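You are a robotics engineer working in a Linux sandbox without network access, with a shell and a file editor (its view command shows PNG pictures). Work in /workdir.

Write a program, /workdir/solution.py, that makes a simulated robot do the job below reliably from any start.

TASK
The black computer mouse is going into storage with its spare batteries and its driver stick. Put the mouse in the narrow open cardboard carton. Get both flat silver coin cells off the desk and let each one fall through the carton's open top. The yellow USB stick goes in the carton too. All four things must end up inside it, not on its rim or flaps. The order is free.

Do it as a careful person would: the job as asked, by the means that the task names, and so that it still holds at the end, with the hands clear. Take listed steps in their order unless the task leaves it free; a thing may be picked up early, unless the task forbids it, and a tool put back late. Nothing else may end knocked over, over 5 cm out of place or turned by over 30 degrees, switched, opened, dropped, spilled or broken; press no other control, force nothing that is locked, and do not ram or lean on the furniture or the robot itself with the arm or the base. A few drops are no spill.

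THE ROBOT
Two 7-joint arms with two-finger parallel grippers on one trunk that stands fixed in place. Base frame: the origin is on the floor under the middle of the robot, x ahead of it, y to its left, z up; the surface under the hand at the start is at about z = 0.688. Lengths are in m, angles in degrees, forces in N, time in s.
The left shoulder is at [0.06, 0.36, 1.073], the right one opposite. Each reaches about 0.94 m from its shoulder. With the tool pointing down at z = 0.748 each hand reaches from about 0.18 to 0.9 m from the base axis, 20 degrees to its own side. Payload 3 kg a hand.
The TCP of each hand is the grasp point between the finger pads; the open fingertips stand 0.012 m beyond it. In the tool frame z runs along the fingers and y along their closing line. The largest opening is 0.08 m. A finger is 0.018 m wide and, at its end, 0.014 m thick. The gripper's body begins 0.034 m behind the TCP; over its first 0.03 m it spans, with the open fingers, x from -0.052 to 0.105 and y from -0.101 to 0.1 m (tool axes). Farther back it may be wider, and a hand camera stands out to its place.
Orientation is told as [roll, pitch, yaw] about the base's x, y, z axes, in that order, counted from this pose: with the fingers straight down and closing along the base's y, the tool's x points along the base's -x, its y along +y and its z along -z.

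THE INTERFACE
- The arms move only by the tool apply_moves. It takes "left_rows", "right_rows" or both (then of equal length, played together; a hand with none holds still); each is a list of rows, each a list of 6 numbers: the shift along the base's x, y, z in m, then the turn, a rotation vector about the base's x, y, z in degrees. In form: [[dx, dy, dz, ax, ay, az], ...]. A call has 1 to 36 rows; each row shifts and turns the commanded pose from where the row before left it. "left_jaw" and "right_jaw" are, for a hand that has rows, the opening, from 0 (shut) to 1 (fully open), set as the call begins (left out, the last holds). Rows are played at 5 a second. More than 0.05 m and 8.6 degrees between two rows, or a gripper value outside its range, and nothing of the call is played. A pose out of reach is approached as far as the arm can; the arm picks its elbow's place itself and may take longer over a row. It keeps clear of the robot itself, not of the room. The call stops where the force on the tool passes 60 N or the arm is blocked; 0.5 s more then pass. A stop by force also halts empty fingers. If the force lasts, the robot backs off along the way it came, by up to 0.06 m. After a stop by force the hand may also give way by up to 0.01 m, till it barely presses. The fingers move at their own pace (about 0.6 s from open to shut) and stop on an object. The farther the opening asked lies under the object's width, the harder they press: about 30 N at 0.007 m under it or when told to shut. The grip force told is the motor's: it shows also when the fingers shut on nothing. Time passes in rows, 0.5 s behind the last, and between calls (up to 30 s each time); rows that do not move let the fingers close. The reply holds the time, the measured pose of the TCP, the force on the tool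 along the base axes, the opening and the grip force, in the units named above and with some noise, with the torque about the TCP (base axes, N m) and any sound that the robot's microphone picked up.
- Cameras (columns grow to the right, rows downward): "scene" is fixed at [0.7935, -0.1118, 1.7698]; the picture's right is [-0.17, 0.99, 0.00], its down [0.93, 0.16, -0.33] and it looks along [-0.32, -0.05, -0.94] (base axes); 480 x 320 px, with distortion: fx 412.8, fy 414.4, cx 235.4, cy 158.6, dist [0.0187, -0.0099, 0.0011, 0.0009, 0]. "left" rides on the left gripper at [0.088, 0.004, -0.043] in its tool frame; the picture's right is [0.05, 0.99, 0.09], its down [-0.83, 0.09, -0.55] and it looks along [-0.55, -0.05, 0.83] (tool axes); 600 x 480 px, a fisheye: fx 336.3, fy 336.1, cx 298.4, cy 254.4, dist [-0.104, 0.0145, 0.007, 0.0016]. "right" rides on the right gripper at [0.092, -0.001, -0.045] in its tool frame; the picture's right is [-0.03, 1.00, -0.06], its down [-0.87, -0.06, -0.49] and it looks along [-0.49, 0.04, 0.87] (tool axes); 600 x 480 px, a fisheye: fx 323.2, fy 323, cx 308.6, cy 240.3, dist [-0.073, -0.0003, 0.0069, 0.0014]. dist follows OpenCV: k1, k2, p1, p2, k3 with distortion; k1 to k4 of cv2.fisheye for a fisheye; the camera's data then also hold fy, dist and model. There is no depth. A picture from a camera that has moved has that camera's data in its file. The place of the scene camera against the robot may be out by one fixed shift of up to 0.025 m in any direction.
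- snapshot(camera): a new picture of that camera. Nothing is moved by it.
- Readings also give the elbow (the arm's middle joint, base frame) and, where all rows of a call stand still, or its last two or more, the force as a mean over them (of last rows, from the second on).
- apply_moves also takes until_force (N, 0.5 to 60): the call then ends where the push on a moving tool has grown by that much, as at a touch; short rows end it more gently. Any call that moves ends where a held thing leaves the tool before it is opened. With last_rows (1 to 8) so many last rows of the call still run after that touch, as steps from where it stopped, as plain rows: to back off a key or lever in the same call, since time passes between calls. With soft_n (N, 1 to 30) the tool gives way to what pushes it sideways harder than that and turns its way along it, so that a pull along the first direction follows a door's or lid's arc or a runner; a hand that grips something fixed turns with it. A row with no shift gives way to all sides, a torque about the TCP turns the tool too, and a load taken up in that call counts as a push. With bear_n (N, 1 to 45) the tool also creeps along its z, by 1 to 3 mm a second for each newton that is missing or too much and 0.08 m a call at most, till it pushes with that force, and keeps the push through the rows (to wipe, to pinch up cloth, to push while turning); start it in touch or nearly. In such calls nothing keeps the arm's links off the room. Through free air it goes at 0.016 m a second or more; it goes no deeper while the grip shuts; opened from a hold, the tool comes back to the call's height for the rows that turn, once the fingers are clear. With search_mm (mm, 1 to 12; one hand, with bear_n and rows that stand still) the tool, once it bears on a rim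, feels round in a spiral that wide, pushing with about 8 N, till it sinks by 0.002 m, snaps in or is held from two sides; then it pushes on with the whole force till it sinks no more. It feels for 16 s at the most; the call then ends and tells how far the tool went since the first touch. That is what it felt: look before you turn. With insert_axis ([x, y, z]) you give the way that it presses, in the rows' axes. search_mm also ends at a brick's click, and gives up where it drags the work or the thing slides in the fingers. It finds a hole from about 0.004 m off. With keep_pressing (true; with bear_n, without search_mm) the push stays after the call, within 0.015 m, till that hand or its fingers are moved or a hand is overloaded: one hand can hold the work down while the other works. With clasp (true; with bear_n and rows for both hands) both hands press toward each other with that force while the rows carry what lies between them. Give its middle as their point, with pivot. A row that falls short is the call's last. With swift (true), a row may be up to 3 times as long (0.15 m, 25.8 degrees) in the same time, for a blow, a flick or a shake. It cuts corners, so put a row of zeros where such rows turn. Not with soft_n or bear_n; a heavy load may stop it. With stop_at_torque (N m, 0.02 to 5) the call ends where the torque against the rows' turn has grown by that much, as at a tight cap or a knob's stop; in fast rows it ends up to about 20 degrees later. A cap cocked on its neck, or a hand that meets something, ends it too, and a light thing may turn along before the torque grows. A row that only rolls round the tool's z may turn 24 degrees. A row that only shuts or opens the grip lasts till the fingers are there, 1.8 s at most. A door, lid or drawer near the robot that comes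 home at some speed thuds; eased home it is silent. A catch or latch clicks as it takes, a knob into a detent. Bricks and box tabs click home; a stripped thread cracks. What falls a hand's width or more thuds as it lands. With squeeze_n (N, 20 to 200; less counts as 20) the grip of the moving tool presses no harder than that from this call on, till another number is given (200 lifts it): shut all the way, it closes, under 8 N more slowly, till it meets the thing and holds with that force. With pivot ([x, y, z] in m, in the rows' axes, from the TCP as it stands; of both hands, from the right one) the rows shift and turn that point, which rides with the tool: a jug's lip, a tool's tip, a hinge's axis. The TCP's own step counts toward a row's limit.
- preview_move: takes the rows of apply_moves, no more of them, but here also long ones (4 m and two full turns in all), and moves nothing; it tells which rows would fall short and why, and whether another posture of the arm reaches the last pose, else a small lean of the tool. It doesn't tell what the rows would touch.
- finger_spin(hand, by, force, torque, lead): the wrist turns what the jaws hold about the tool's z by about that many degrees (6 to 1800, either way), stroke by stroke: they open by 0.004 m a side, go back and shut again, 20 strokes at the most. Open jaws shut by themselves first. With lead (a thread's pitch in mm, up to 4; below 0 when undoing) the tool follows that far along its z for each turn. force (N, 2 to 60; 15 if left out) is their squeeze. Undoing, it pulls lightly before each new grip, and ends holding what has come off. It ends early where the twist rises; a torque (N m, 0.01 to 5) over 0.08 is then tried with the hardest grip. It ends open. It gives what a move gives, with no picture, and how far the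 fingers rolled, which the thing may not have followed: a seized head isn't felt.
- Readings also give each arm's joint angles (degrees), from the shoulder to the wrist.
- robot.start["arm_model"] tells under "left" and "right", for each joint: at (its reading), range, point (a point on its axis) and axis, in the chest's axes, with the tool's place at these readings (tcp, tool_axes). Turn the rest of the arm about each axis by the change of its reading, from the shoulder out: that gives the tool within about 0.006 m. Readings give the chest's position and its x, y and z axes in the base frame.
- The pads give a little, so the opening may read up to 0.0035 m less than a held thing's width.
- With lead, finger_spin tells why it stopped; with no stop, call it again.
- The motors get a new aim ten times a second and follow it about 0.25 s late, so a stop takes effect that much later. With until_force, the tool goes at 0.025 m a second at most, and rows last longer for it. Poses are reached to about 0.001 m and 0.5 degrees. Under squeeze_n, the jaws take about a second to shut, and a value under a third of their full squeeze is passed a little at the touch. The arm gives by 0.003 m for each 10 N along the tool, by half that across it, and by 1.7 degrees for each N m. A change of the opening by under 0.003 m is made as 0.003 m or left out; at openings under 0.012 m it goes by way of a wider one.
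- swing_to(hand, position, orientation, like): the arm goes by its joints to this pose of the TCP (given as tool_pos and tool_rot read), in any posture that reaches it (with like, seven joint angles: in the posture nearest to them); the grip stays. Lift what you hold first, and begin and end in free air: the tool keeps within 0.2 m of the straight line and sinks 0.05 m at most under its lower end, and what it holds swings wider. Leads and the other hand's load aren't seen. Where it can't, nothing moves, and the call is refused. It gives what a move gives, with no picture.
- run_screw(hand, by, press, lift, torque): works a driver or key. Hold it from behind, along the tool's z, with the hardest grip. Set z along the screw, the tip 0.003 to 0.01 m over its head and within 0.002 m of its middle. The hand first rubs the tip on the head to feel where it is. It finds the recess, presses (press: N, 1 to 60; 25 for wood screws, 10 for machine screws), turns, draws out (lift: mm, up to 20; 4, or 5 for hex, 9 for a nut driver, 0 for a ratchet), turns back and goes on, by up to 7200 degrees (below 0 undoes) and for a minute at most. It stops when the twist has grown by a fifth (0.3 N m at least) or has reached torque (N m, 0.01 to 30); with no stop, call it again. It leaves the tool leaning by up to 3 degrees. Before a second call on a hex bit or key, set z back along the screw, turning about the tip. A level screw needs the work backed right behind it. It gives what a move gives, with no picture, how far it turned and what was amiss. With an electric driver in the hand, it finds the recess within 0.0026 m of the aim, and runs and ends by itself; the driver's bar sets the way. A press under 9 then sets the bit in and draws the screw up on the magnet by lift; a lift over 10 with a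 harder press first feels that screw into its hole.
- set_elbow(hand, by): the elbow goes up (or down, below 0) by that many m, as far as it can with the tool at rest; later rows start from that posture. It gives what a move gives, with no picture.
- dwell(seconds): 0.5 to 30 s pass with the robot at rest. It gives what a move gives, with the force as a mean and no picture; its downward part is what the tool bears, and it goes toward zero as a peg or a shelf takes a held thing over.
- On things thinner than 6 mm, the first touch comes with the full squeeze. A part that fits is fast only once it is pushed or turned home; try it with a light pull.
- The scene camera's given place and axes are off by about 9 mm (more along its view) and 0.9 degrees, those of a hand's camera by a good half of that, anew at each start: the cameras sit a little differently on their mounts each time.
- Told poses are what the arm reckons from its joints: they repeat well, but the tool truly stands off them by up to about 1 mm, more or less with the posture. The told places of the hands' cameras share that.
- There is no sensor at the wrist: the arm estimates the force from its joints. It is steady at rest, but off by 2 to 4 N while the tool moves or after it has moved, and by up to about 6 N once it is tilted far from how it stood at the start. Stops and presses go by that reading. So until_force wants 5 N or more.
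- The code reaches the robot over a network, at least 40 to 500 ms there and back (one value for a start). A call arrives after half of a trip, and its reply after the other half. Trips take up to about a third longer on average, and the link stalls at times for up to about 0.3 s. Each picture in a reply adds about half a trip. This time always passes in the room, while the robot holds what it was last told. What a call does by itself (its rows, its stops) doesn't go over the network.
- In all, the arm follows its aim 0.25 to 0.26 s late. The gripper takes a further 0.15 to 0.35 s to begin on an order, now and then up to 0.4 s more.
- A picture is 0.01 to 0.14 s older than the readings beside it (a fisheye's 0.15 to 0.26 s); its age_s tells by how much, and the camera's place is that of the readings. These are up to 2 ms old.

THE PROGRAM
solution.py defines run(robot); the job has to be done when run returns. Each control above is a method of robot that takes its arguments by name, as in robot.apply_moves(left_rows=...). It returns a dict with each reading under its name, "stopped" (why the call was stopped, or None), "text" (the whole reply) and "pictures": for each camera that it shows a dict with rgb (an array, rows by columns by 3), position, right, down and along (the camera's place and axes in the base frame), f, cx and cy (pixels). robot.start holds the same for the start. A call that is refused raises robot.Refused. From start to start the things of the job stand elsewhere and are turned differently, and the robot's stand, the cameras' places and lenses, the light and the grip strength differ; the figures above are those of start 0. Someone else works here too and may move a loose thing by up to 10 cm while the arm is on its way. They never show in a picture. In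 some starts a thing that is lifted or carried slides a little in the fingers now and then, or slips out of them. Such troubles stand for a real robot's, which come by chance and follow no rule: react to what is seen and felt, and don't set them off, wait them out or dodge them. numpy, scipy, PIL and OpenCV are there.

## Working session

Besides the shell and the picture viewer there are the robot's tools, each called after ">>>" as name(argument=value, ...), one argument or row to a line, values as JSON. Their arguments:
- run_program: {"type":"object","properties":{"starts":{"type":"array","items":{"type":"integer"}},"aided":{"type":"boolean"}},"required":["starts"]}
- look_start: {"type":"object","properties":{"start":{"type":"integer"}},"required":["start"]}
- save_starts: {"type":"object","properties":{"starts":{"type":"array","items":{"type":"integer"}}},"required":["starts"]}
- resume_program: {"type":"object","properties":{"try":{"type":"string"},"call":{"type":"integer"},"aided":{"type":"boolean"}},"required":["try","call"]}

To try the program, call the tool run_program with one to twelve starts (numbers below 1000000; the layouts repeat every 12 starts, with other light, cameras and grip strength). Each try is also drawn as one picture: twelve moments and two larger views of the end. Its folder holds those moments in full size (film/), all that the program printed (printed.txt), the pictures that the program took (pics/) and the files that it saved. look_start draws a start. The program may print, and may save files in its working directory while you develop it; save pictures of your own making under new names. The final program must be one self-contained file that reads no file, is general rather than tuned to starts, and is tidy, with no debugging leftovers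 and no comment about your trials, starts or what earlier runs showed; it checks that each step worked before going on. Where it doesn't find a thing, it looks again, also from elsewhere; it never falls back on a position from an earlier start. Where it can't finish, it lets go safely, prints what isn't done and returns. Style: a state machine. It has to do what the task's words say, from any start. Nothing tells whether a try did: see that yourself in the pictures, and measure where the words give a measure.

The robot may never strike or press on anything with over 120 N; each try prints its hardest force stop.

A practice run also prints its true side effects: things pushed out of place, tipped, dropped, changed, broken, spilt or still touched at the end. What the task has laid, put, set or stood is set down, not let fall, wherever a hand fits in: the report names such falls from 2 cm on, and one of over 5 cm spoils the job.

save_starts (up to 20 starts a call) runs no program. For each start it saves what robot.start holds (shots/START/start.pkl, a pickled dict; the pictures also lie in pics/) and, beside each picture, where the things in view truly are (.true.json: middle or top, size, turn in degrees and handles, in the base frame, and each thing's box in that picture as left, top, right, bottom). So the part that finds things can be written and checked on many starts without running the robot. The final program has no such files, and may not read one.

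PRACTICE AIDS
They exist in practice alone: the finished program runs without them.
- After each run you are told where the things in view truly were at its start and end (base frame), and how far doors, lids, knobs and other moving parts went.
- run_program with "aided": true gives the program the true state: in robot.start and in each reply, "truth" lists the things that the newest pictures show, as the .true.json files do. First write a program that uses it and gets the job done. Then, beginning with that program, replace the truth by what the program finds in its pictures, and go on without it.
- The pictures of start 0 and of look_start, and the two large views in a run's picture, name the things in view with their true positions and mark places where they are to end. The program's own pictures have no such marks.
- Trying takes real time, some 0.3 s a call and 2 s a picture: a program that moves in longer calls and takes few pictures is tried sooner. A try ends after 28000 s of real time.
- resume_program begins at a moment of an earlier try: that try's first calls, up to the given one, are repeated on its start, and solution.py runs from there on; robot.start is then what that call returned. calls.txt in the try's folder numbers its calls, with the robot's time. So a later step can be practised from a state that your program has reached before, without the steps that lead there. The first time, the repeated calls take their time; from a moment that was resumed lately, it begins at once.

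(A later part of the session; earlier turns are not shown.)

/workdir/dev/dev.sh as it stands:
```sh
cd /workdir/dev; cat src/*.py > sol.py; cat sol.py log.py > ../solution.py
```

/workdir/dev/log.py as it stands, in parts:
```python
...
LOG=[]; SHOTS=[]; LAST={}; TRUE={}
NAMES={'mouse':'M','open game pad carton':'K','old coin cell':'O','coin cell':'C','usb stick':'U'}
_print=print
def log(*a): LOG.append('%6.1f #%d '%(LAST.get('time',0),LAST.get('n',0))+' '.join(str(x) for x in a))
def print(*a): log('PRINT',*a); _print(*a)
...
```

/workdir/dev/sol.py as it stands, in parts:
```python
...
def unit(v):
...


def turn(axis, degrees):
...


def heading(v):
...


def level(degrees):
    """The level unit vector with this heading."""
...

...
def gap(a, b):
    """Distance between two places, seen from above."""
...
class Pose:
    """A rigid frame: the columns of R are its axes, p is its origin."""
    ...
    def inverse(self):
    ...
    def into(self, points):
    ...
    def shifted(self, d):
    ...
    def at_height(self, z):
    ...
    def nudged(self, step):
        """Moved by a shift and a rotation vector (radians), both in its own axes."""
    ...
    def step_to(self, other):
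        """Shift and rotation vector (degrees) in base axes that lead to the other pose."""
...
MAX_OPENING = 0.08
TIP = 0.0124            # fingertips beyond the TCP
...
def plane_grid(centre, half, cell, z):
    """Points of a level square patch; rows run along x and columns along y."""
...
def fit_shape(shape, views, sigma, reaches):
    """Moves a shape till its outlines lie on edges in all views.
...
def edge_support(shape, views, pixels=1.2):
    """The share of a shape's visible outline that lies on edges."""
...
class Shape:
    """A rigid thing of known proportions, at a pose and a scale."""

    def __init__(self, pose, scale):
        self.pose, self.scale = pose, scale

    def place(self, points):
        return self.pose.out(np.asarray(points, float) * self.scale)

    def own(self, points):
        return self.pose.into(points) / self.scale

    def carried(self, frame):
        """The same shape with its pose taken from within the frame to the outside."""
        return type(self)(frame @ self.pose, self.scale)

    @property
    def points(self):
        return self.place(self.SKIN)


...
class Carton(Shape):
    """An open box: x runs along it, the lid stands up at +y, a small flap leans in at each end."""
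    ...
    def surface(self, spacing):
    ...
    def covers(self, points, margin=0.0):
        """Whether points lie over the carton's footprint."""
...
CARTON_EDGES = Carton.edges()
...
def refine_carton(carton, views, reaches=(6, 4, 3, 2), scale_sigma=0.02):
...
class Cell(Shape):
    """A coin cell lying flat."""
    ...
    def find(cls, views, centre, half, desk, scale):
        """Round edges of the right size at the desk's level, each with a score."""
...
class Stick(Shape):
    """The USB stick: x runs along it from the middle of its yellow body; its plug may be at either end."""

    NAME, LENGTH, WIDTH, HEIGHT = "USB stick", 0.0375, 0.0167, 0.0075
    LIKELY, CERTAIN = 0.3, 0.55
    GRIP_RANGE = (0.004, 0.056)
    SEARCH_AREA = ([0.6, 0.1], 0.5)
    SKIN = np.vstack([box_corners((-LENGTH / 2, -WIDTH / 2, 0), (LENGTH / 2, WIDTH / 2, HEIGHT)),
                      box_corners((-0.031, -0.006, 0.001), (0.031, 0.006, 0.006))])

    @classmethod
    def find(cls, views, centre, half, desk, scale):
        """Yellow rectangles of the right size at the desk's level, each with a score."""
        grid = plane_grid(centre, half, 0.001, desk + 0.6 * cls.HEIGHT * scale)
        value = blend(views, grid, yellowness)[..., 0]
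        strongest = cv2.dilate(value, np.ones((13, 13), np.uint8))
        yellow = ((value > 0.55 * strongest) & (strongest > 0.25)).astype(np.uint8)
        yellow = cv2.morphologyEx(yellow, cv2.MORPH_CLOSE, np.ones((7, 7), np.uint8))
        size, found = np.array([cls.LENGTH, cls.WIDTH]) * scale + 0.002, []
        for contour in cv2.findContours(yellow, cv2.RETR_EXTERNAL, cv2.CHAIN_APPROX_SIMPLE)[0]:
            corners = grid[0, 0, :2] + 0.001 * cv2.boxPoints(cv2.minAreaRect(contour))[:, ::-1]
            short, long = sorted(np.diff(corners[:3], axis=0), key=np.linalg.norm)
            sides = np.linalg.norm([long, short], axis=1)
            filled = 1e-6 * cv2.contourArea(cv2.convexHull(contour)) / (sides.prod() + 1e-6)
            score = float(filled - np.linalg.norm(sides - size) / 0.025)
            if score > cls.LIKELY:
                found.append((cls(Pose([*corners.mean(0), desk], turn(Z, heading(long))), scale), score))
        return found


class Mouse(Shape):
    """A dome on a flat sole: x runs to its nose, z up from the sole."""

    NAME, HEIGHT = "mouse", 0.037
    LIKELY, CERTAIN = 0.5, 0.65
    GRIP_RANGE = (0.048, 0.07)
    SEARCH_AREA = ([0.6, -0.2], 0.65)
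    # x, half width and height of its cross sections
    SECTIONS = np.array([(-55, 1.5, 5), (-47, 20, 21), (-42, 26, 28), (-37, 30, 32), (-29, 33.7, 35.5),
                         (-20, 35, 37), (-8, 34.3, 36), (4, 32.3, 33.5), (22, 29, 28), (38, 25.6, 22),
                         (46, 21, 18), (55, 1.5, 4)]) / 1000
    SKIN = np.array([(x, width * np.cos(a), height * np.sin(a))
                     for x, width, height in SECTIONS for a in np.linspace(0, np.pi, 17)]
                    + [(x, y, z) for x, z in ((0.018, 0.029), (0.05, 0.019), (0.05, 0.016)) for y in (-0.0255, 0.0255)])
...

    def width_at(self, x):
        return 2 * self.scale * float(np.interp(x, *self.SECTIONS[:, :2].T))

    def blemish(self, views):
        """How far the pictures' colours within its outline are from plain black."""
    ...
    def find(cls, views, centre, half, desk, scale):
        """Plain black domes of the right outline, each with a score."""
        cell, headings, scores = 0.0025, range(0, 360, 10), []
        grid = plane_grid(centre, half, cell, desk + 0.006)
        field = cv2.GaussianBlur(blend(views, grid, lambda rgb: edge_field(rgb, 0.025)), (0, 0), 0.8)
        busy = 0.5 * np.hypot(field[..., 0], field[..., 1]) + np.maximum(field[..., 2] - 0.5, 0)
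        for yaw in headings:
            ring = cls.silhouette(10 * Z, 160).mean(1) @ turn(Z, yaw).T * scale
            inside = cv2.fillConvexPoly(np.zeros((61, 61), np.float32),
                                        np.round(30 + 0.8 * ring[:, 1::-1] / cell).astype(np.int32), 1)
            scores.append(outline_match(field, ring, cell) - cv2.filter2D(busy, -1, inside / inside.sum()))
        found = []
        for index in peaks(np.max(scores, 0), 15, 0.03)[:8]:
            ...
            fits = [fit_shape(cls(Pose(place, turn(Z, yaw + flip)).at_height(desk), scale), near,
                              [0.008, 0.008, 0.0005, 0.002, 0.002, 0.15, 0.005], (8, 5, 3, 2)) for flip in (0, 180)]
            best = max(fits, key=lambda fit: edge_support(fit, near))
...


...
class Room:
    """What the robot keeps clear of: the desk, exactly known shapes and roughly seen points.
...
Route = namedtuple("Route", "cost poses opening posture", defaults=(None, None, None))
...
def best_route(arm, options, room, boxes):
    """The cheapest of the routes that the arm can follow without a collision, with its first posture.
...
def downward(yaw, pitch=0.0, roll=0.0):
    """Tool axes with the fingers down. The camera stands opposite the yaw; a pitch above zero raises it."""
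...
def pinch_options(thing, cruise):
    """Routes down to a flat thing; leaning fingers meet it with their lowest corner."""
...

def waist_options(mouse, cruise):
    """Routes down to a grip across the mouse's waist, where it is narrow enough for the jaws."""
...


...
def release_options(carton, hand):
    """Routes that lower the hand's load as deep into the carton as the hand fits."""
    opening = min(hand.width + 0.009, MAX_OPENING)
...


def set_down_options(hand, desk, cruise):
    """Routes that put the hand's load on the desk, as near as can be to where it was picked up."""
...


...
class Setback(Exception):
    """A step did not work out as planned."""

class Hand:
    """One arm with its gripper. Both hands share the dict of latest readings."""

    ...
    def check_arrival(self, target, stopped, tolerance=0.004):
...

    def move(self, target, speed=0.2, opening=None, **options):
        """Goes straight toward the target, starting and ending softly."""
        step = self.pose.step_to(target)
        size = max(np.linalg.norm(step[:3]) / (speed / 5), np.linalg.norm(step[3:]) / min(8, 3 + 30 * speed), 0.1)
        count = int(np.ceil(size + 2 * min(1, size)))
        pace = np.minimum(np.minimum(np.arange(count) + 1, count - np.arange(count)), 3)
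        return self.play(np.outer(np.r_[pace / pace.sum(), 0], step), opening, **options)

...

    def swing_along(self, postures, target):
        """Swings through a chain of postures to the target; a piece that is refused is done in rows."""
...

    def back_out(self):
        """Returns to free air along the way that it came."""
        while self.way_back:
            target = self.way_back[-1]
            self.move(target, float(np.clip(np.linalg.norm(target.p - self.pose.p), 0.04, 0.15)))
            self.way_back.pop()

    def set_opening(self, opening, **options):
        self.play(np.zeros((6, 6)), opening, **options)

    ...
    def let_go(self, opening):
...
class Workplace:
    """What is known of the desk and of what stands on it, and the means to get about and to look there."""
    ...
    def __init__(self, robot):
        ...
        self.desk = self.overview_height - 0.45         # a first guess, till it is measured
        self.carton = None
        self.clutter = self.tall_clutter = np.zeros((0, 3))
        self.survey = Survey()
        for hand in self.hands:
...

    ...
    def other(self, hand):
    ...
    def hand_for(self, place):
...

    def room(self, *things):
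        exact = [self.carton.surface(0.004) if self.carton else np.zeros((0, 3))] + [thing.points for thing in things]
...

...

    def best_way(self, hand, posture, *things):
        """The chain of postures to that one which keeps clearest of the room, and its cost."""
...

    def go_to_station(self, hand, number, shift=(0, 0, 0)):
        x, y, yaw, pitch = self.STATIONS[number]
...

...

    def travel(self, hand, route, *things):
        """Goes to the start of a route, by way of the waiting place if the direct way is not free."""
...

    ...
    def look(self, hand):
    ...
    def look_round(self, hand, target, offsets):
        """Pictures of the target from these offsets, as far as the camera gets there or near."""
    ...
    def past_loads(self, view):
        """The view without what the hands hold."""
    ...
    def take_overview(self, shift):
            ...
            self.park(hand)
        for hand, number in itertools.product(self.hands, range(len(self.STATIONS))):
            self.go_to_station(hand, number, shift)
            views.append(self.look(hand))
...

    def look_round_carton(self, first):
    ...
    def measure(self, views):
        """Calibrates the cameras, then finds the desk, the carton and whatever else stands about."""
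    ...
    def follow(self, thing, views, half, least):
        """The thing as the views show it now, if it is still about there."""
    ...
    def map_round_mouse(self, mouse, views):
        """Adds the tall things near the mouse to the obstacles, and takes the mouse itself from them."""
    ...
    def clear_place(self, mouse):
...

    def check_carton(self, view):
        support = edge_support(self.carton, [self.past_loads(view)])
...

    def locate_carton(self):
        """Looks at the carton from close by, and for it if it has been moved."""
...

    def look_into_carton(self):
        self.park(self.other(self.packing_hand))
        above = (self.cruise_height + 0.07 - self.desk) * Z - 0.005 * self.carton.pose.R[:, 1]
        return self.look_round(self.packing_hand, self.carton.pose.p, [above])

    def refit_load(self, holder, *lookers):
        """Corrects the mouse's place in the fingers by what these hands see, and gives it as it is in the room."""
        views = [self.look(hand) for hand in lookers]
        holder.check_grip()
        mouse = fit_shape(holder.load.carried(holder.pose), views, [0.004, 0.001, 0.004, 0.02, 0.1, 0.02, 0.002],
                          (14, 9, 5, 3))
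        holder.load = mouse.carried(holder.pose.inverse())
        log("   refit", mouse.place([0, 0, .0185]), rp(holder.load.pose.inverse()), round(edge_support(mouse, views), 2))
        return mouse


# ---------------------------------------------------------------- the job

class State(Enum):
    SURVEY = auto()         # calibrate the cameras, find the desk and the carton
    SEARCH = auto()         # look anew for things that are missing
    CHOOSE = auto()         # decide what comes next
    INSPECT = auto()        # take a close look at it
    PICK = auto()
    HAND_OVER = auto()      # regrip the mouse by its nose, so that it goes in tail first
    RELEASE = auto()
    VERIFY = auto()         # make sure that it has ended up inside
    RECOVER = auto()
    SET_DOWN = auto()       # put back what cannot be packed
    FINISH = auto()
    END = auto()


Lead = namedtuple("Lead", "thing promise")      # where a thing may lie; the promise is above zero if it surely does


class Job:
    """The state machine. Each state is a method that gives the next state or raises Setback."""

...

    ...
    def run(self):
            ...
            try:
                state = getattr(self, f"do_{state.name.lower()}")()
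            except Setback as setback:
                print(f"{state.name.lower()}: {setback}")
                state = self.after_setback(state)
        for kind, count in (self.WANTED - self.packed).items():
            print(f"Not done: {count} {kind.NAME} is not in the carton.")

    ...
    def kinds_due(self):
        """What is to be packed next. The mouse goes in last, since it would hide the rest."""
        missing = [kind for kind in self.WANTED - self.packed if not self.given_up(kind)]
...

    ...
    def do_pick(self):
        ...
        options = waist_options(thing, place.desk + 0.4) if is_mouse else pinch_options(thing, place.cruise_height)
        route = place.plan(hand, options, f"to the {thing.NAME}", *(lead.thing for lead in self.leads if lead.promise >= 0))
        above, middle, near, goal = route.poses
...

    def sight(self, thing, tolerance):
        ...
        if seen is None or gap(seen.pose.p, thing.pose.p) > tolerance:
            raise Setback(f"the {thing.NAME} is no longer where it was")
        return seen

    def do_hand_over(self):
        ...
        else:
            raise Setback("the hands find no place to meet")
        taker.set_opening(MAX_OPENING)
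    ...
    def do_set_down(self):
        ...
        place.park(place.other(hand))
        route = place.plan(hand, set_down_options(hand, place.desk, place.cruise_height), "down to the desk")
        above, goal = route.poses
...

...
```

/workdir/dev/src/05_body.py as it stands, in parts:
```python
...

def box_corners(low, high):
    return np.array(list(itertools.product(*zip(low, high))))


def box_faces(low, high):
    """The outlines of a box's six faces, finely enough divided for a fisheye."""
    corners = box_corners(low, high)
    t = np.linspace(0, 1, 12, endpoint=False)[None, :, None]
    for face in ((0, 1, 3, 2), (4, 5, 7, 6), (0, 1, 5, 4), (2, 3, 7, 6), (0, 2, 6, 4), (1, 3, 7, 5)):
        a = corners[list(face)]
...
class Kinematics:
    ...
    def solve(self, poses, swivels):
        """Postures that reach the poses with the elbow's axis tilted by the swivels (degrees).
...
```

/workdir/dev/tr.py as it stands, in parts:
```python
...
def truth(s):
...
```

View /workdir/dev/a.png

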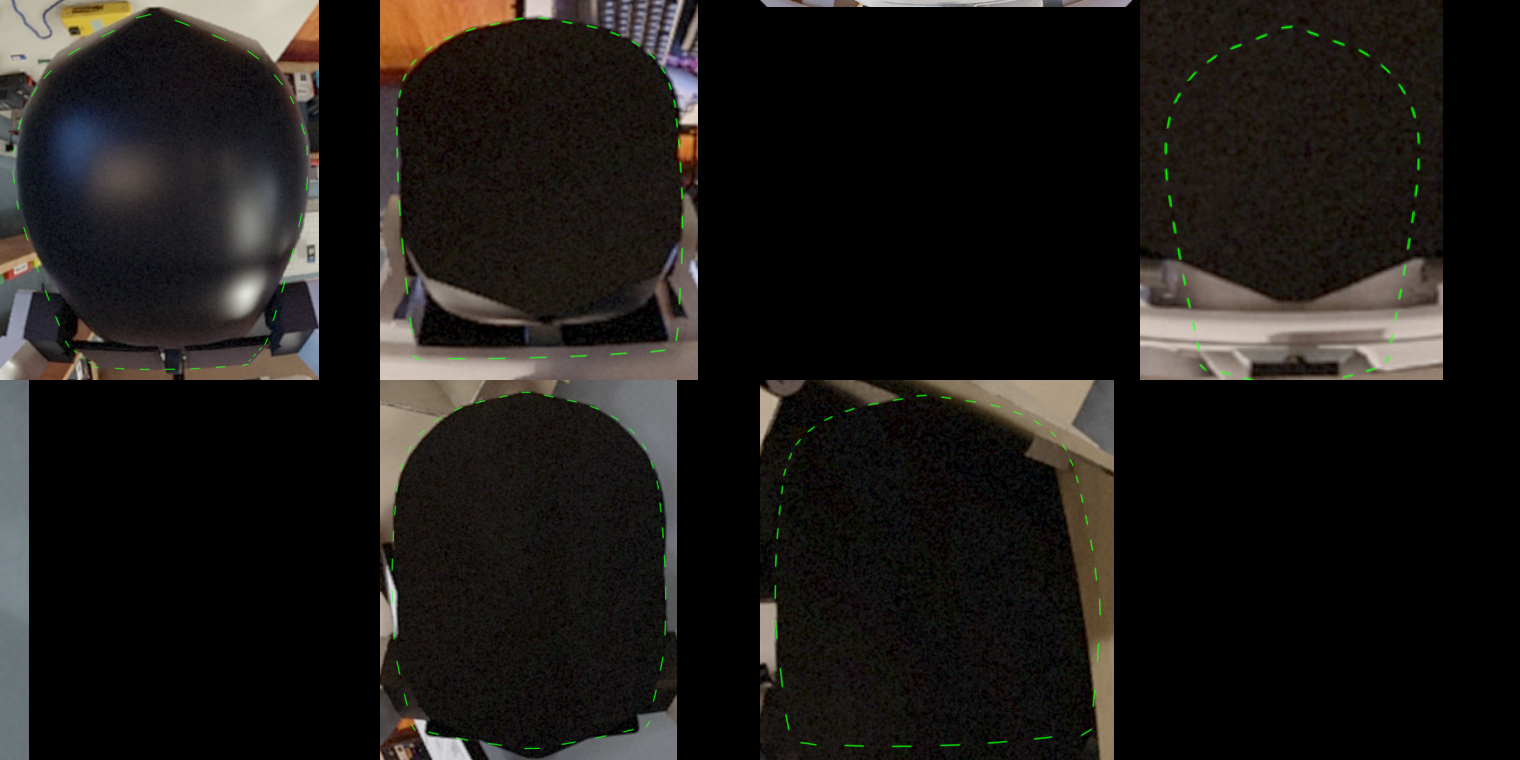

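```bash
cd /workdir && python - <<'E'
import pickle
T=pickle.load(open('dev/cache/truth.pkl','rb'))
print([(round(t['open game pad carton']['size'][2]/.193,3),round(t['mouse']['size'][1]/.11,3)) for t in T])
def sub(path, old, new):
    s=open(path).read(); assert s.count(old)==1,(path,old,s.count(old)); open(path,'w').write(s.replace(old,new,1))
def cut(path, a, b, new):
    s=open(path).read(); i=s.index(a); j=s.index(b,i) if b else len(s); open(path,'w').write(s[:i]+new+s[j:])
open('dev/ed.py','w').write('''def sub(path, old, new):
    s=open(path).read(); assert s.count(old)==1,(path,old,s.count(old)); open(path,'w').write(s.replace(old,new,1))
def cut(path, a, b, new):
    s=open(path).read(); i=s.index(a); j=s.index(b,i) if b else len(s); open(path,'w').write(s[:i]+new+s[j:])
HEAD,BODY,CAM,CAR,FIND,ROOM,HAND,PLACE,JOB=['/workdir/dev/src/'+n+'.py' for n in '00_head 05_body 10_camera 20_carton 28_find 30_room 40_hand 45_place 50_job'.split()]
''')
exec(open('dev/ed.py').read())
sub(BODY,'''def box_corners(low, high):
    return np.array(list(itertools.product(*zip(low, high))))
''','''def box_corners(low, high):
    return np.array(list(itertools.product(*zip(low, high))))


def box_edges(low, high):
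    """Points along the four edges of a box that run in x."""
    corners = box_corners(low, high)
    return np.linspace(corners[:4], corners[4:], 9).reshape(-1, 3)
''')
sub(FIND,'''np.vstack([box_corners((-LENGTH / 2, -WIDTH / 2, 0), (LENGTH / 2, WIDTH / 2, HEIGHT)),
                      box_corners((-0.031, -0.006, 0.001), (0.031, 0.006, 0.006))])''','''np.vstack([box_edges((-LENGTH / 2, -WIDTH / 2, 0), (LENGTH / 2, WIDTH / 2, HEIGHT)),
                      box_edges((-0.031, -0.006, 0.001), (0.031, 0.006, 0.006))])''')
sub(FIND,'''    NAME, HEIGHT = "mouse", 0.037
''','''    NAME = "mouse"
    BUTTONS = (0.018, 0.05)     # where they begin and end; their sides are the only upright faces to grip
''')
sub(FIND,"GRIP_RANGE = (0.048, 0.07)","GRIP_RANGE = (0.045, 0.063)")
sub(FIND,'''    def width_at(self, x):
        return 2 * self.scale * float(np.interp(x, *self.SECTIONS[:, :2].T))

''','')
sub(FIND,"[0.008, 0.008, 0.0005, 0.002, 0.002, 0.15, 0.005]","[0.008, 0.008, 0.0005, 0.002, 0.002, 0.15, 0.01]")

cut(ROOM,'def waist_options','def set_down_options','''def button_options(mouse, cruise):
    """Routes down to a grip across the mouse, at the rear end of its buttons."""
    grip = [Mouse.BUTTONS[0] * mouse.scale + 0.002, 0, 0.012 * mouse.scale + TIP]
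    inward = unit([-0.2, -np.sign(mouse.pose.p[1]), 0])
    for yaw, pitch, roll, aside in itertools.product((0, 180), (0, 8, -8, 16), (0, 3, -3), (0, 0.06)):
        goal = mouse.pose @ Pose(grip, downward(yaw, pitch, roll))
        near, middle = goal.shifted(0.035 * Z), goal.shifted(0.09 * Z + aside * inward)
        cost = abs(pitch) + 5 * abs(roll) + 50 * aside + yaw
        yield Route(cost, [middle.at_height(cruise), middle, near, goal], MAX_OPENING)


def lowest_clear_pose(pose, up, boxes, points, margin):
    """The pose to which the hand can come down along a line without nearing the points."""
    local, way = pose.into(points)[:, None], np.where(np.abs(up @ pose.R) < 1e-6, 1e-6, up @ pose.R)
    a, b = (local - boxes[:, 0] + margin) / way, (local - boxes[:, 1] - margin) / way
    first, last = np.minimum(a, b).max(2), np.maximum(a, b).min(2)
    return pose.shifted(up * last[first < last].max(initial=0))


def release_options(carton, hand):
    """Routes that lower the hand's load into the carton as deep as the hand fits; leaning hands go in slantwise."""
    opening = min(hand.width + 0.009, MAX_OPENING)
    load, boxes = hand.load.points, hand.boxes(opening)
    rim = np.linspace(CARTON_EDGES[:, 0], CARTON_EDGES[:, 1], 3).reshape(-1, 3)
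    rim = carton.place(np.unique(rim[rim[:, 2] > Carton.RIM - 0.001], axis=0))
    half_mouth = np.array([Carton.FLAP[0], Carton.TUCK[1]]) * carton.scale - 0.001
    for yaw, forward, along in itertools.product(range(0, 360, 15), (-8, 0, 8, 16, 28), range(-48, 49, 8)):
        R = turn(Y, along) @ turn(X, forward) @ downward(yaw)
        up = np.array([np.tan(np.radians(0.55 * along)), 0, 1])
        spread = load @ R.T
        shadow, heights = spread - spread[:, 2:] * up, spread[:, 2]
        play = (half_mouth - np.ptp(shadow, axis=0)[:2] / 2).min()
        if play < 0.002:
            continue
        on_floor = carton.pose @ Pose((0.015 - heights.min()) * up - (shadow.min(0) + shadow.max(0)) / 2, R)
        up = carton.pose.R @ up
        goal = lowest_clear_pose(on_floor, up, boxes, rim, 0.007)
        above = goal.shifted(up * max(carton.top + 0.02 - heights.min() - goal.p[2], 0.03))
        fall, behind_lid = goal.p[2] + heights.mean() - carton.pose.p[2], max(R[1, 0], 0)
        cost = 1000 * fall + 200 * max(1 - play / 0.016, 0) ** 2 + np.hypot(forward, along) + 30 * behind_lid
        yield Route(cost, [above, goal], opening)


''')

cut(HAND,'    def move(self','    def swing_along','''    def move(self, target, speed=0.2, opening=None, **options):
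        return self.play(np.vstack([rows_between(self.pose, target, speed), np.zeros(6)]), opening, **options)

    def reach(self, target, speed, opening=None, **options):
        self.check_arrival(target, self.move(target, speed, opening, **options))

''')
sub(HAND,'''class Hand:
''','''def rows_between(start, end, speed):
    """Rows for a straight move that starts and ends softly."""
    step = start.step_to(end)
    size = max(np.linalg.norm(step[:3]) / (speed / 5), np.linalg.norm(step[3:]) / min(8, 3 + 30 * speed), 0.1)
    count = int(np.ceil(size + 2 * min(1, size)))
    pace = np.minimum(np.minimum(np.arange(count) + 1, count - np.arange(count)), 3)
    return np.outer(pace / pace.sum(), step)


class Hand:
''')
cut(HAND,'    def back_out','    def set_opening','''    def back_out(self):
        """Returns to free air along the way that it came."""
        path = [self.pose] + [pose for pose in reversed(self.way_back) if pose.p[2] > self.pose.p[2] + 0.002]
        if path[1:]:
            self.play(np.vstack([rows_between(a, b, np.clip(1.5 * np.linalg.norm(b.p - a.p), 0.04, 0.15))
                                 for a, b in zip(path, path[1:])]))
        self.way_back = []

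''')

cut(PLACE,'    def room(self','    def best_way','''    def room(self, *things, give=(0, 0, 0)):
        """The obstacles, with these things among them and with the carton shifted by as much as it may give."""
        card = self.carton.surface(0.004) + give if self.carton else np.zeros((0, 3))
        return Room(self.desk, np.vstack([card] + [thing.points for thing in things]),
                    np.vstack([self.clutter, self.tall_clutter]))

    def plan(self, hand, options, where, rooms=None):
        """The best of the routes in the first of the rooms that has a free one."""
        options = list(options)
        for room in rooms or [self.room()]:
            route = best_route(hand.arm, options, room, hand.boxes)
            if route.poses:
                return route
        raise Setback(f"the {hand.name} hand finds no free way {where}")

''')
cut(PLACE,'    def go_to_station','    def travel','''    def go_to_station(self, hand, x, y, yaw, pitch, shift=(0, 0, 0)):
        pose = Pose([x, hand.side * y, self.overview_height], downward(hand.side * yaw, pitch)).shifted(shift)
        if np.linalg.norm(hand.pose.step_to(pose) * [1, 1, 1, 0.001, 0.001, 0.001]) > 0.01:
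            hand.swing_along(self.best_way(hand, hand.arm.solve([pose], [0])[0][0])[0], pose)

    def park(self, hand):
        """Takes a hand out of the other's way, to where it has the carton in sight."""
        x, y, yaw, pitch = self.STATIONS[-1]
        if self.carton:
            yaw, pitch = hand.side * heading(self.carton.pose.p - [x - 0.1, hand.side * y, 0]), -15
        self.go_to_station(hand, x, y, yaw, pitch)

''')
sub(PLACE,'''        for hand, number in itertools.product(self.hands, range(len(self.STATIONS))):
            self.go_to_station(hand, number, shift)''','''        for hand, station in itertools.product(self.hands, self.STATIONS):
            self.go_to_station(hand, *station, shift)''')
cut(PLACE,'    def check_carton','    def locate_carton','''    def check_carton(self, *views):
        supports = [edge_support(self.carton, [self.past_loads(view)], 1.5) for view in views]
        log("   carton support", np.round(supports, 2))
        if max(supports) < 0.3:
            raise Setback("the carton is no longer where it was")

''')
cut(PLACE,'    def look_into_carton',None,'''    def look_into_carton(self):
        """Counts what is to be seen on the carton's floor. The mouse shows by darkening it."""
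        self.park(self.other(self.packing_hand))
        above = (self.cruise_height + 0.07 - self.desk) * Z - 0.005 * self.carton.pose.R[:, 1]
        contents = Counter()
        for view in self.look_round(self.packing_hand, self.carton.pose.p, [above]):
            carton = refine_carton(self.carton, [view], (20, 12, 6, 4, 3, 2), 0.001)
            floor = carton.place(plane_grid((0, 0), 1, 0.05, 0.003) * [0.062, 0.028, 1])
            colours = cv2.blur(view.colours(floor)[0] / view.white, (5, 3)) + 0.004
            warmth, shade = np.log(colours[..., 0] / colours[..., 2]), colours.mean(2)
            cells = Cell.find([view], carton.pose.p, 0.09, self.desk + 0.003, carton.scale)
            contents[Cell] = sum(1 for cell, score in cells if score > Cell.CERTAIN and carton.covers(cell.pose.p))
            contents[Stick] = int(np.mean(warmth > np.median(warmth) + 0.5) > 0.025)
            contents[Mouse] = int(np.mean(shade < 0.7 * self.floor_shade) > 0.4 and edge_support(carton, [view]) > 0.5)
            log("   inside", contents[Cell], np.round([np.mean(warmth > np.median(warmth) + 0.5), np.mean(shade < 0.7 * self.floor_shade), edge_support(carton, [view])], 3))
            self.floor_shade = shade
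        return contents

    def refit_load(self, holder, *views):
        """Corrects the mouse's place in the fingers by what the views show, and gives it as it is in the room."""
        held, fits = holder.load.carried(holder.pose), []
        for x, z, tilt in itertools.product((0, -0.008), (0, -0.008), (0, -0.2, 0.2)):
            fit = fit_shape(Mouse(held.pose.nudged([x, 0, z, 0, tilt, 0]), held.scale), views,
                            [0.004, 0.001, 0.004, 0.02, 0.1, 0.02, 0.002], (14, 9, 5, 3))
            fits.append((fit, edge_support(fit, views)))
            if fits[-1][1] > 0.72:
                break
        mouse, support = max(fits, key=lambda pair: pair[1])
        if support > 0.55:
            holder.load = mouse.carried(holder.pose.inverse())
        log("   refit", mouse.place([0, 0, .0185]), round(np.degrees(np.arccos(mouse.pose.R[2, 2]))), np.round(mouse.pose.into(holder.pose.p) * 1e3), round(support, 2), len(fits))
        return holder.load.carried(holder.pose)


''')
sub(PLACE,"        self.carton = None\n","        self.carton = None\n        self.floor_shade = 0.0                          # how light the carton's floor was at the last look\n")
E
cat > dev/src/50_job.py <<'E'
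# ---------------------------------------------------------------- the job

class State(Enum):
    SURVEY = auto()         # calibrate the cameras, find the desk and the carton
    SEARCH = auto()         # look anew for things that are missing
    CHOOSE = auto()         # decide what comes next
    INSPECT = auto()        # take a close look at it
    PICK = auto()
    HAND_OVER = auto()      # regrip the mouse by its nose, so that it goes in tail first
    RELEASE = auto()
    VERIFY = auto()         # see whether it has ended up inside
    RECOVER = auto()
    SET_DOWN = auto()       # put down what cannot be packed as it is held
    FINISH = auto()
    END = auto()


Lead = namedtuple("Lead", "thing promise")      # where a thing may lie; the promise is above zero if it surely does


class Job:
    """The state machine. Each state is a method that gives the next state or raises Setback."""

    WANTED = Counter({Stick: 1, Cell: 2, Mouse: 1})
    PATIENCE = 10           # setbacks with one thing before it is given up

    def __init__(self, robot):
        self.place = Workplace(robot)
        self.leads = []
        self.thing = self.hand = None       # what is being dealt with, and by which hand
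        self.handed_over = False
        self.tries_with_hold = 0
        self.let_in = Counter()             # things that have left the fingers over the carton's mouth
        self.packed = Counter()             # things that are known to be inside
        self.setbacks = Counter()
        self.visits = Counter()

    def run(self):
        state = State.SURVEY
        while state is not State.END:
            self.visits[state] += 1
            try:
                state = getattr(self, f"do_{state.name.lower()}")()
            except Setback as setback:
                print(f"{state.name.lower()}: {setback}")
                state = self.after_setback(state)
        for kind, count in (self.WANTED - self.packed).items():
            print(f"Not done: {count} {kind.NAME} is not in the carton.")

    def after_setback(self, state):
        self.setbacks[type(self.thing)] += 1
        if state is State.FINISH or sum(self.setbacks.values()) > 6 * self.PATIENCE:
            return State.END
        if state is State.SURVEY:
            return State.SURVEY if self.visits[state] < 3 else State.FINISH
        return State.RECOVER

    def given_up(self, kind):
        return self.setbacks[kind] >= self.PATIENCE * self.WANTED[kind]

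    def kinds_due(self):
        """What is to be packed next. The mouse goes in last, since it would hide the rest."""
        missing = [kind for kind in self.WANTED - self.packed if not self.given_up(kind)]
        return [kind for kind in missing if kind is not Mouse] or missing

    def collect_leads(self, views):
        self.leads = [Lead(thing, score - kind.CERTAIN) for kind in self.WANTED - self.packed
                      for thing, score in self.place.find(kind, views, *kind.SEARCH_AREA)]

    def forget_leads(self, place):
        self.leads = [lead for lead in self.leads if gap(lead.thing.pose.p, place) > 0.012]

    # ---- the states

    def do_survey(self):
        retries = self.visits[State.SURVEY] - 1
        self.place.measure(self.place.take_overview(0.025 * retries * level(130 * retries)))
        self.collect_leads(self.place.survey.views)
        return State.CHOOSE

    def do_search(self):
        self.setbacks.update(3 * self.kinds_due())
        angle = 40 * self.visits[State.SEARCH]
        self.collect_leads(self.place.take_overview(0.03 * level(angle)) + self.place.look_round_carton(angle))
        # what went in at the mouth and is nowhere outside lies hidden in the carton
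        outside = Counter(type(lead.thing) for lead in self.leads if lead.promise > 0)
        self.packed |= self.let_in & (self.WANTED - outside)
        return State.CHOOSE

    def do_choose(self):
        if not self.kinds_due():
            return State.FINISH
        leads = [lead for lead in self.leads if type(lead.thing) in self.kinds_due()]
        if not leads:
            return State.SEARCH
        lead = max(leads, key=lambda lead: lead.promise)
        self.leads.remove(lead)
        self.thing = lead.thing
        return State.INSPECT

    def do_inspect(self):
        place, guess = self.place, self.thing
        spot = guess.pose.at_height(place.desk).p
        if isinstance(guess, Mouse):
            self.hand = place.other(place.packing_hand)
            offsets = np.array([(-0.1, -0.14, 0.42), (0.04, 0.02, 0.48), (-0.08, 0.17, 0.5), (-0.24, 0.07, 0.48),
                                (-0.1, 0.03, 0.46)]) * [1, self.hand.side, 1]
        else:
            self.hand = place.hand_for((spot + place.carton.pose.p) / 2)
            away = heading(place.carton.outward(spot))
            offsets = [0.08 * level(away + swing) + (place.cruise_height - place.desk + 0.07) * Z for swing in (-55, 55)]
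        place.park(place.other(self.hand))
        views = place.look_round(self.hand, spot, offsets)
        seen = [Lead(thing, score - kind.CERTAIN) for kind in self.kinds_due()
                for thing, score in place.find(kind, views, spot, 0.2) if score > kind.CERTAIN]
        for lead in seen:
            self.forget_leads(lead.thing.pose.p)
        self.leads += seen
        self.thing = min((lead.thing for lead in seen if type(lead.thing) is type(guess)),
                         key=lambda thing: gap(thing.pose.p, spot), default=None)
        if self.thing is None:
            return State.CHOOSE
        self.forget_leads(self.thing.pose.p)
        if isinstance(guess, Mouse):
            place.map_round_mouse(self.thing, views)
            place.clear_place(guess)
            place.clear_place(self.thing)
        return State.PICK

    def do_pick(self):
        place, hand, thing = self.place, self.hand, self.thing
        is_mouse = isinstance(thing, Mouse)
        options = button_options(thing, place.desk + 0.4) if is_mouse else pinch_options(thing, place.cruise_height)
        others = [lead.thing for lead in self.leads if lead.promise > 0]
        # to get at a thing that lies right against the carton, the hand may ease the carton aside a little
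        rooms = [place.room(*others, give=-give * place.carton.outward(thing.pose.p)) for give in (0, 0.007, 0.014)]
        route = place.plan(hand, options, f"to the {thing.NAME}", rooms)
        above, middle, near, goal = route.poses
        place.travel(hand, route)
        hand.way_back = [above]
        hand.reach(middle, 0.12, route.opening)
        seen = self.sight(thing, 0.006)
        shift = (seen.pose.p - thing.pose.p) * [0.7, 0.7, 0]
        thing, near, goal = thing.carried(Pose(shift)), near.shifted(shift), goal.shifted(shift)
        hand.way_back += [middle, near]
        hand.reach(near, 0.06)
        self.sight(thing, 0.005)
        if is_mouse:
            hand.reach(goal, 0.02, until_force=6)
        else:
            hand.reach(goal.shifted(0.007 * Z), 0.02, until_force=6)
            hand.play(np.tile([0, 0, -0.001, 0, 0, 0], (14, 1)), until_force=5)
        hand.grip(thing, 20 if isinstance(thing, Cell) else 40)
        hand.origin, self.handed_over, self.tries_with_hold = thing.pose.p, False, 0
        hand.back_out()
        return State.HAND_OVER if is_mouse else State.RELEASE

    def sight(self, thing, tolerance):
        view = self.place.look(self.hand)
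        if isinstance(thing, Mouse):
            seen = fit_shape(thing, [view], [0.004, 0.004, 0.0005, 0.002, 0.002, 0.05, 0.002], (14, 9, 5, 3))
            support = edge_support(seen, [view])
            log("   track", seen.pose.p, round(heading(seen.pose.R[:, 0]), 1), round(support, 2), round(seen.scale, 3))
            seen = seen if support > 0.4 else None
        else:
            seen = self.place.follow(thing, [view], 0.05, thing.LIKELY)
        if seen is None or gap(seen.pose.p, thing.pose.p) > tolerance:
            raise Setback(f"the {thing.NAME} is no longer where it was")
        return seen

    def do_hand_over(self):
        place, giver = self.place, self.hand
        taker = place.other(giver)
        place.park(taker)
        for x, y, yaw in itertools.product((0.5, 0.44), (0.08, 0.0), (90, 110)):
            meeting = Pose([x, taker.side * y, place.cruise_height + 0.05], turn(Z, taker.side * yaw) @ turn(Y, -45))
            grip = meeting @ nose_grip(giver)
            offer = best_route(giver.arm, [Route(0, [meeting @ giver.load.pose.inverse()])], place.room(), giver.boxes)
            fetch = best_route(taker.arm, [Route(0, [grip @ Pose(-0.08 * Z), grip], MAX_OPENING)], place.room(), taker.boxes)
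            if offer.cost + fetch.cost < 60:
                break
        else:
            raise Setback("the hands find no place to meet")
        place.travel(giver, offer)
        place.travel(taker, fetch, giver.load.carried(giver.pose))
        taker.way_back = [taker.pose]
        taker.reach(grip @ Pose(-0.05 * Z), 0.04, MAX_OPENING)
        mouse = place.refit_load(giver, place.look(taker), place.look(giver))
        grip = mouse.pose @ nose_grip(giver)
        taker.reach(grip @ Pose(-0.03 * Z), 0.06)
        taker.reach(grip, 0.025, until_force=6)
        taker.grip(mouse, 40)
        taker.way_back, taker.origin = [], meeting.p
        self.hand, self.handed_over, self.tries_with_hold = taker, True, 0
        giver.way_back = [giver.pose @ Pose(-0.15 * Z), giver.pose @ Pose(-0.05 * Z)]
        giver.let_go(MAX_OPENING)
        giver.back_out()
        place.refit_load(taker, place.look(taker), place.look(giver))
        return State.RELEASE

    def do_release(self):
        place, hand = self.place, self.hand
        watcher = place.other(hand)
        place.park(watcher)
        route = place.plan(hand, release_options(place.carton, hand), "into the carton")
        above, goal = route.poses
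        place.travel(hand, route)
        view = place.look(hand)
        place.check_carton(view, place.look(watcher))
        if isinstance(hand.load, Mouse):
            planned = hand.load.carried(hand.pose)
            if np.abs(place.refit_load(hand, view).points - planned.points)[:, :2].max() > 0.005:
                raise Setback("the mouse has shifted in the fingers")
        hand.way_back = [above]
        hand.reach(goal, 0.025, until_force=6)
        place.check_carton(place.look(watcher))
        hand.let_go(route.opening)
        self.let_in[type(self.thing)] += 1
        self.thing = type(self.thing)(place.carton.pose, self.thing.scale)
        hand.back_out()
        return State.VERIFY

    def do_verify(self):
        kind = type(self.thing)
        inside = min(self.place.look_into_carton()[kind], self.let_in[kind])
        if inside <= self.packed[kind]:
            return State.INSPECT
        self.packed[kind], self.thing = inside, None
        return State.CHOOSE

    def do_recover(self):
        place = self.place
        for hand in place.hands:
            hand.back_out()
        if self.thing is None:
            return State.CHOOSE
        kind, hand = type(self.thing), self.hand
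        if hand.lost:
            self.thing, hand.lost = hand.lost, None
            if not place.carton.covers(self.thing.pose.p, 0.06):
                return State.INSPECT
            self.let_in[kind] += 1
            return State.VERIFY
        if not hand.load:
            self.leads.append(Lead(self.thing, 0.0))
            self.thing = None
            return State.CHOOSE
        self.tries_with_hold += 1
        if self.tries_with_hold > 3 or self.given_up(kind):
            return State.SET_DOWN
        if kind is Mouse and not self.handed_over:
            return State.HAND_OVER
        place.locate_carton()
        return State.RELEASE

    def do_set_down(self):
        place, hand = self.place, self.hand
        place.park(place.other(hand))
        route = place.plan(hand, set_down_options(hand, place.desk, place.cruise_height), "down to the desk")
        above, goal = route.poses
        place.travel(hand, route)
        hand.way_back = [above]
        hand.move(goal.shifted(-0.006 * Z), 0.02, until_force=5)
        self.thing = hand.load.carried(hand.pose)
        hand.let_go(route.opening)
        return State.RECOVER

    def do_finish(self):
        for hand in self.place.hands:
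            self.place.park(hand)
        return State.END


def run(robot):
    Job(robot).run()
E
python - <<'E'
exec(open('/workdir/dev/ed.py').read())
sub(ROOM,'def lowest_clear_pose','''def nose_grip(giver):
    """The second hand's grip on the held mouse, in its frame: from the nose, just short of the first hand's fingers."""
    mouse = giver.load
    pads = mouse.pose.into(box_corners(*giver.boxes()[0]))
    return Pose([pads[:, 0].max() + 0.0035 + TIP, 0, 0.019 * mouse.scale], downward(180, -90))


def lowest_clear_pose''')
sub(CAR,'''    @property
    def points(self):
        return self.place(CARTON_EDGES''','''    def outward(self, point):
        """The outward normal of the wall that faces a point."""
        local = self.own(point)[:2]
        axis = np.argmax(np.abs(local) - (self.HALF_LENGTH, self.HALF_WIDTH))
        return self.pose.R[:, axis] * (1 if local[axis] > 0 else -1)

    @property
    def points(self):
        return self.place(CARTON_EDGES''')
E
cat > dev/sum.sh <<'E'
# key lines of runs
for r in "$@"; do echo "== $r"; grep "PRINT\|plan\|REFUS\|support\|refit\|track\|located\|inside\|TRUE [KM]" /workdir/runs/$r/log.txt | sed -e "s/array//g" -e 's/  */ /g' -e 's/np.float64//' -e 's/^ *[0-9.]* //' | cut -c1-125; done
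E
sh dev/dev.sh; python -c "import ast;ast.parse(open('/workdir/solution.py').read())"
```

```text
[(1.0, 1.0), (1.052, 1.045), (1.15, 1.145), (1.135, 1.127), (1.161, 1.155), (1.052, 1.045), (1.161, 1.155), (1.119, 1.118), (1.114, 1.109), (1.0, 1.0), (1.036, 1.027), (1.114, 1.109)]
```

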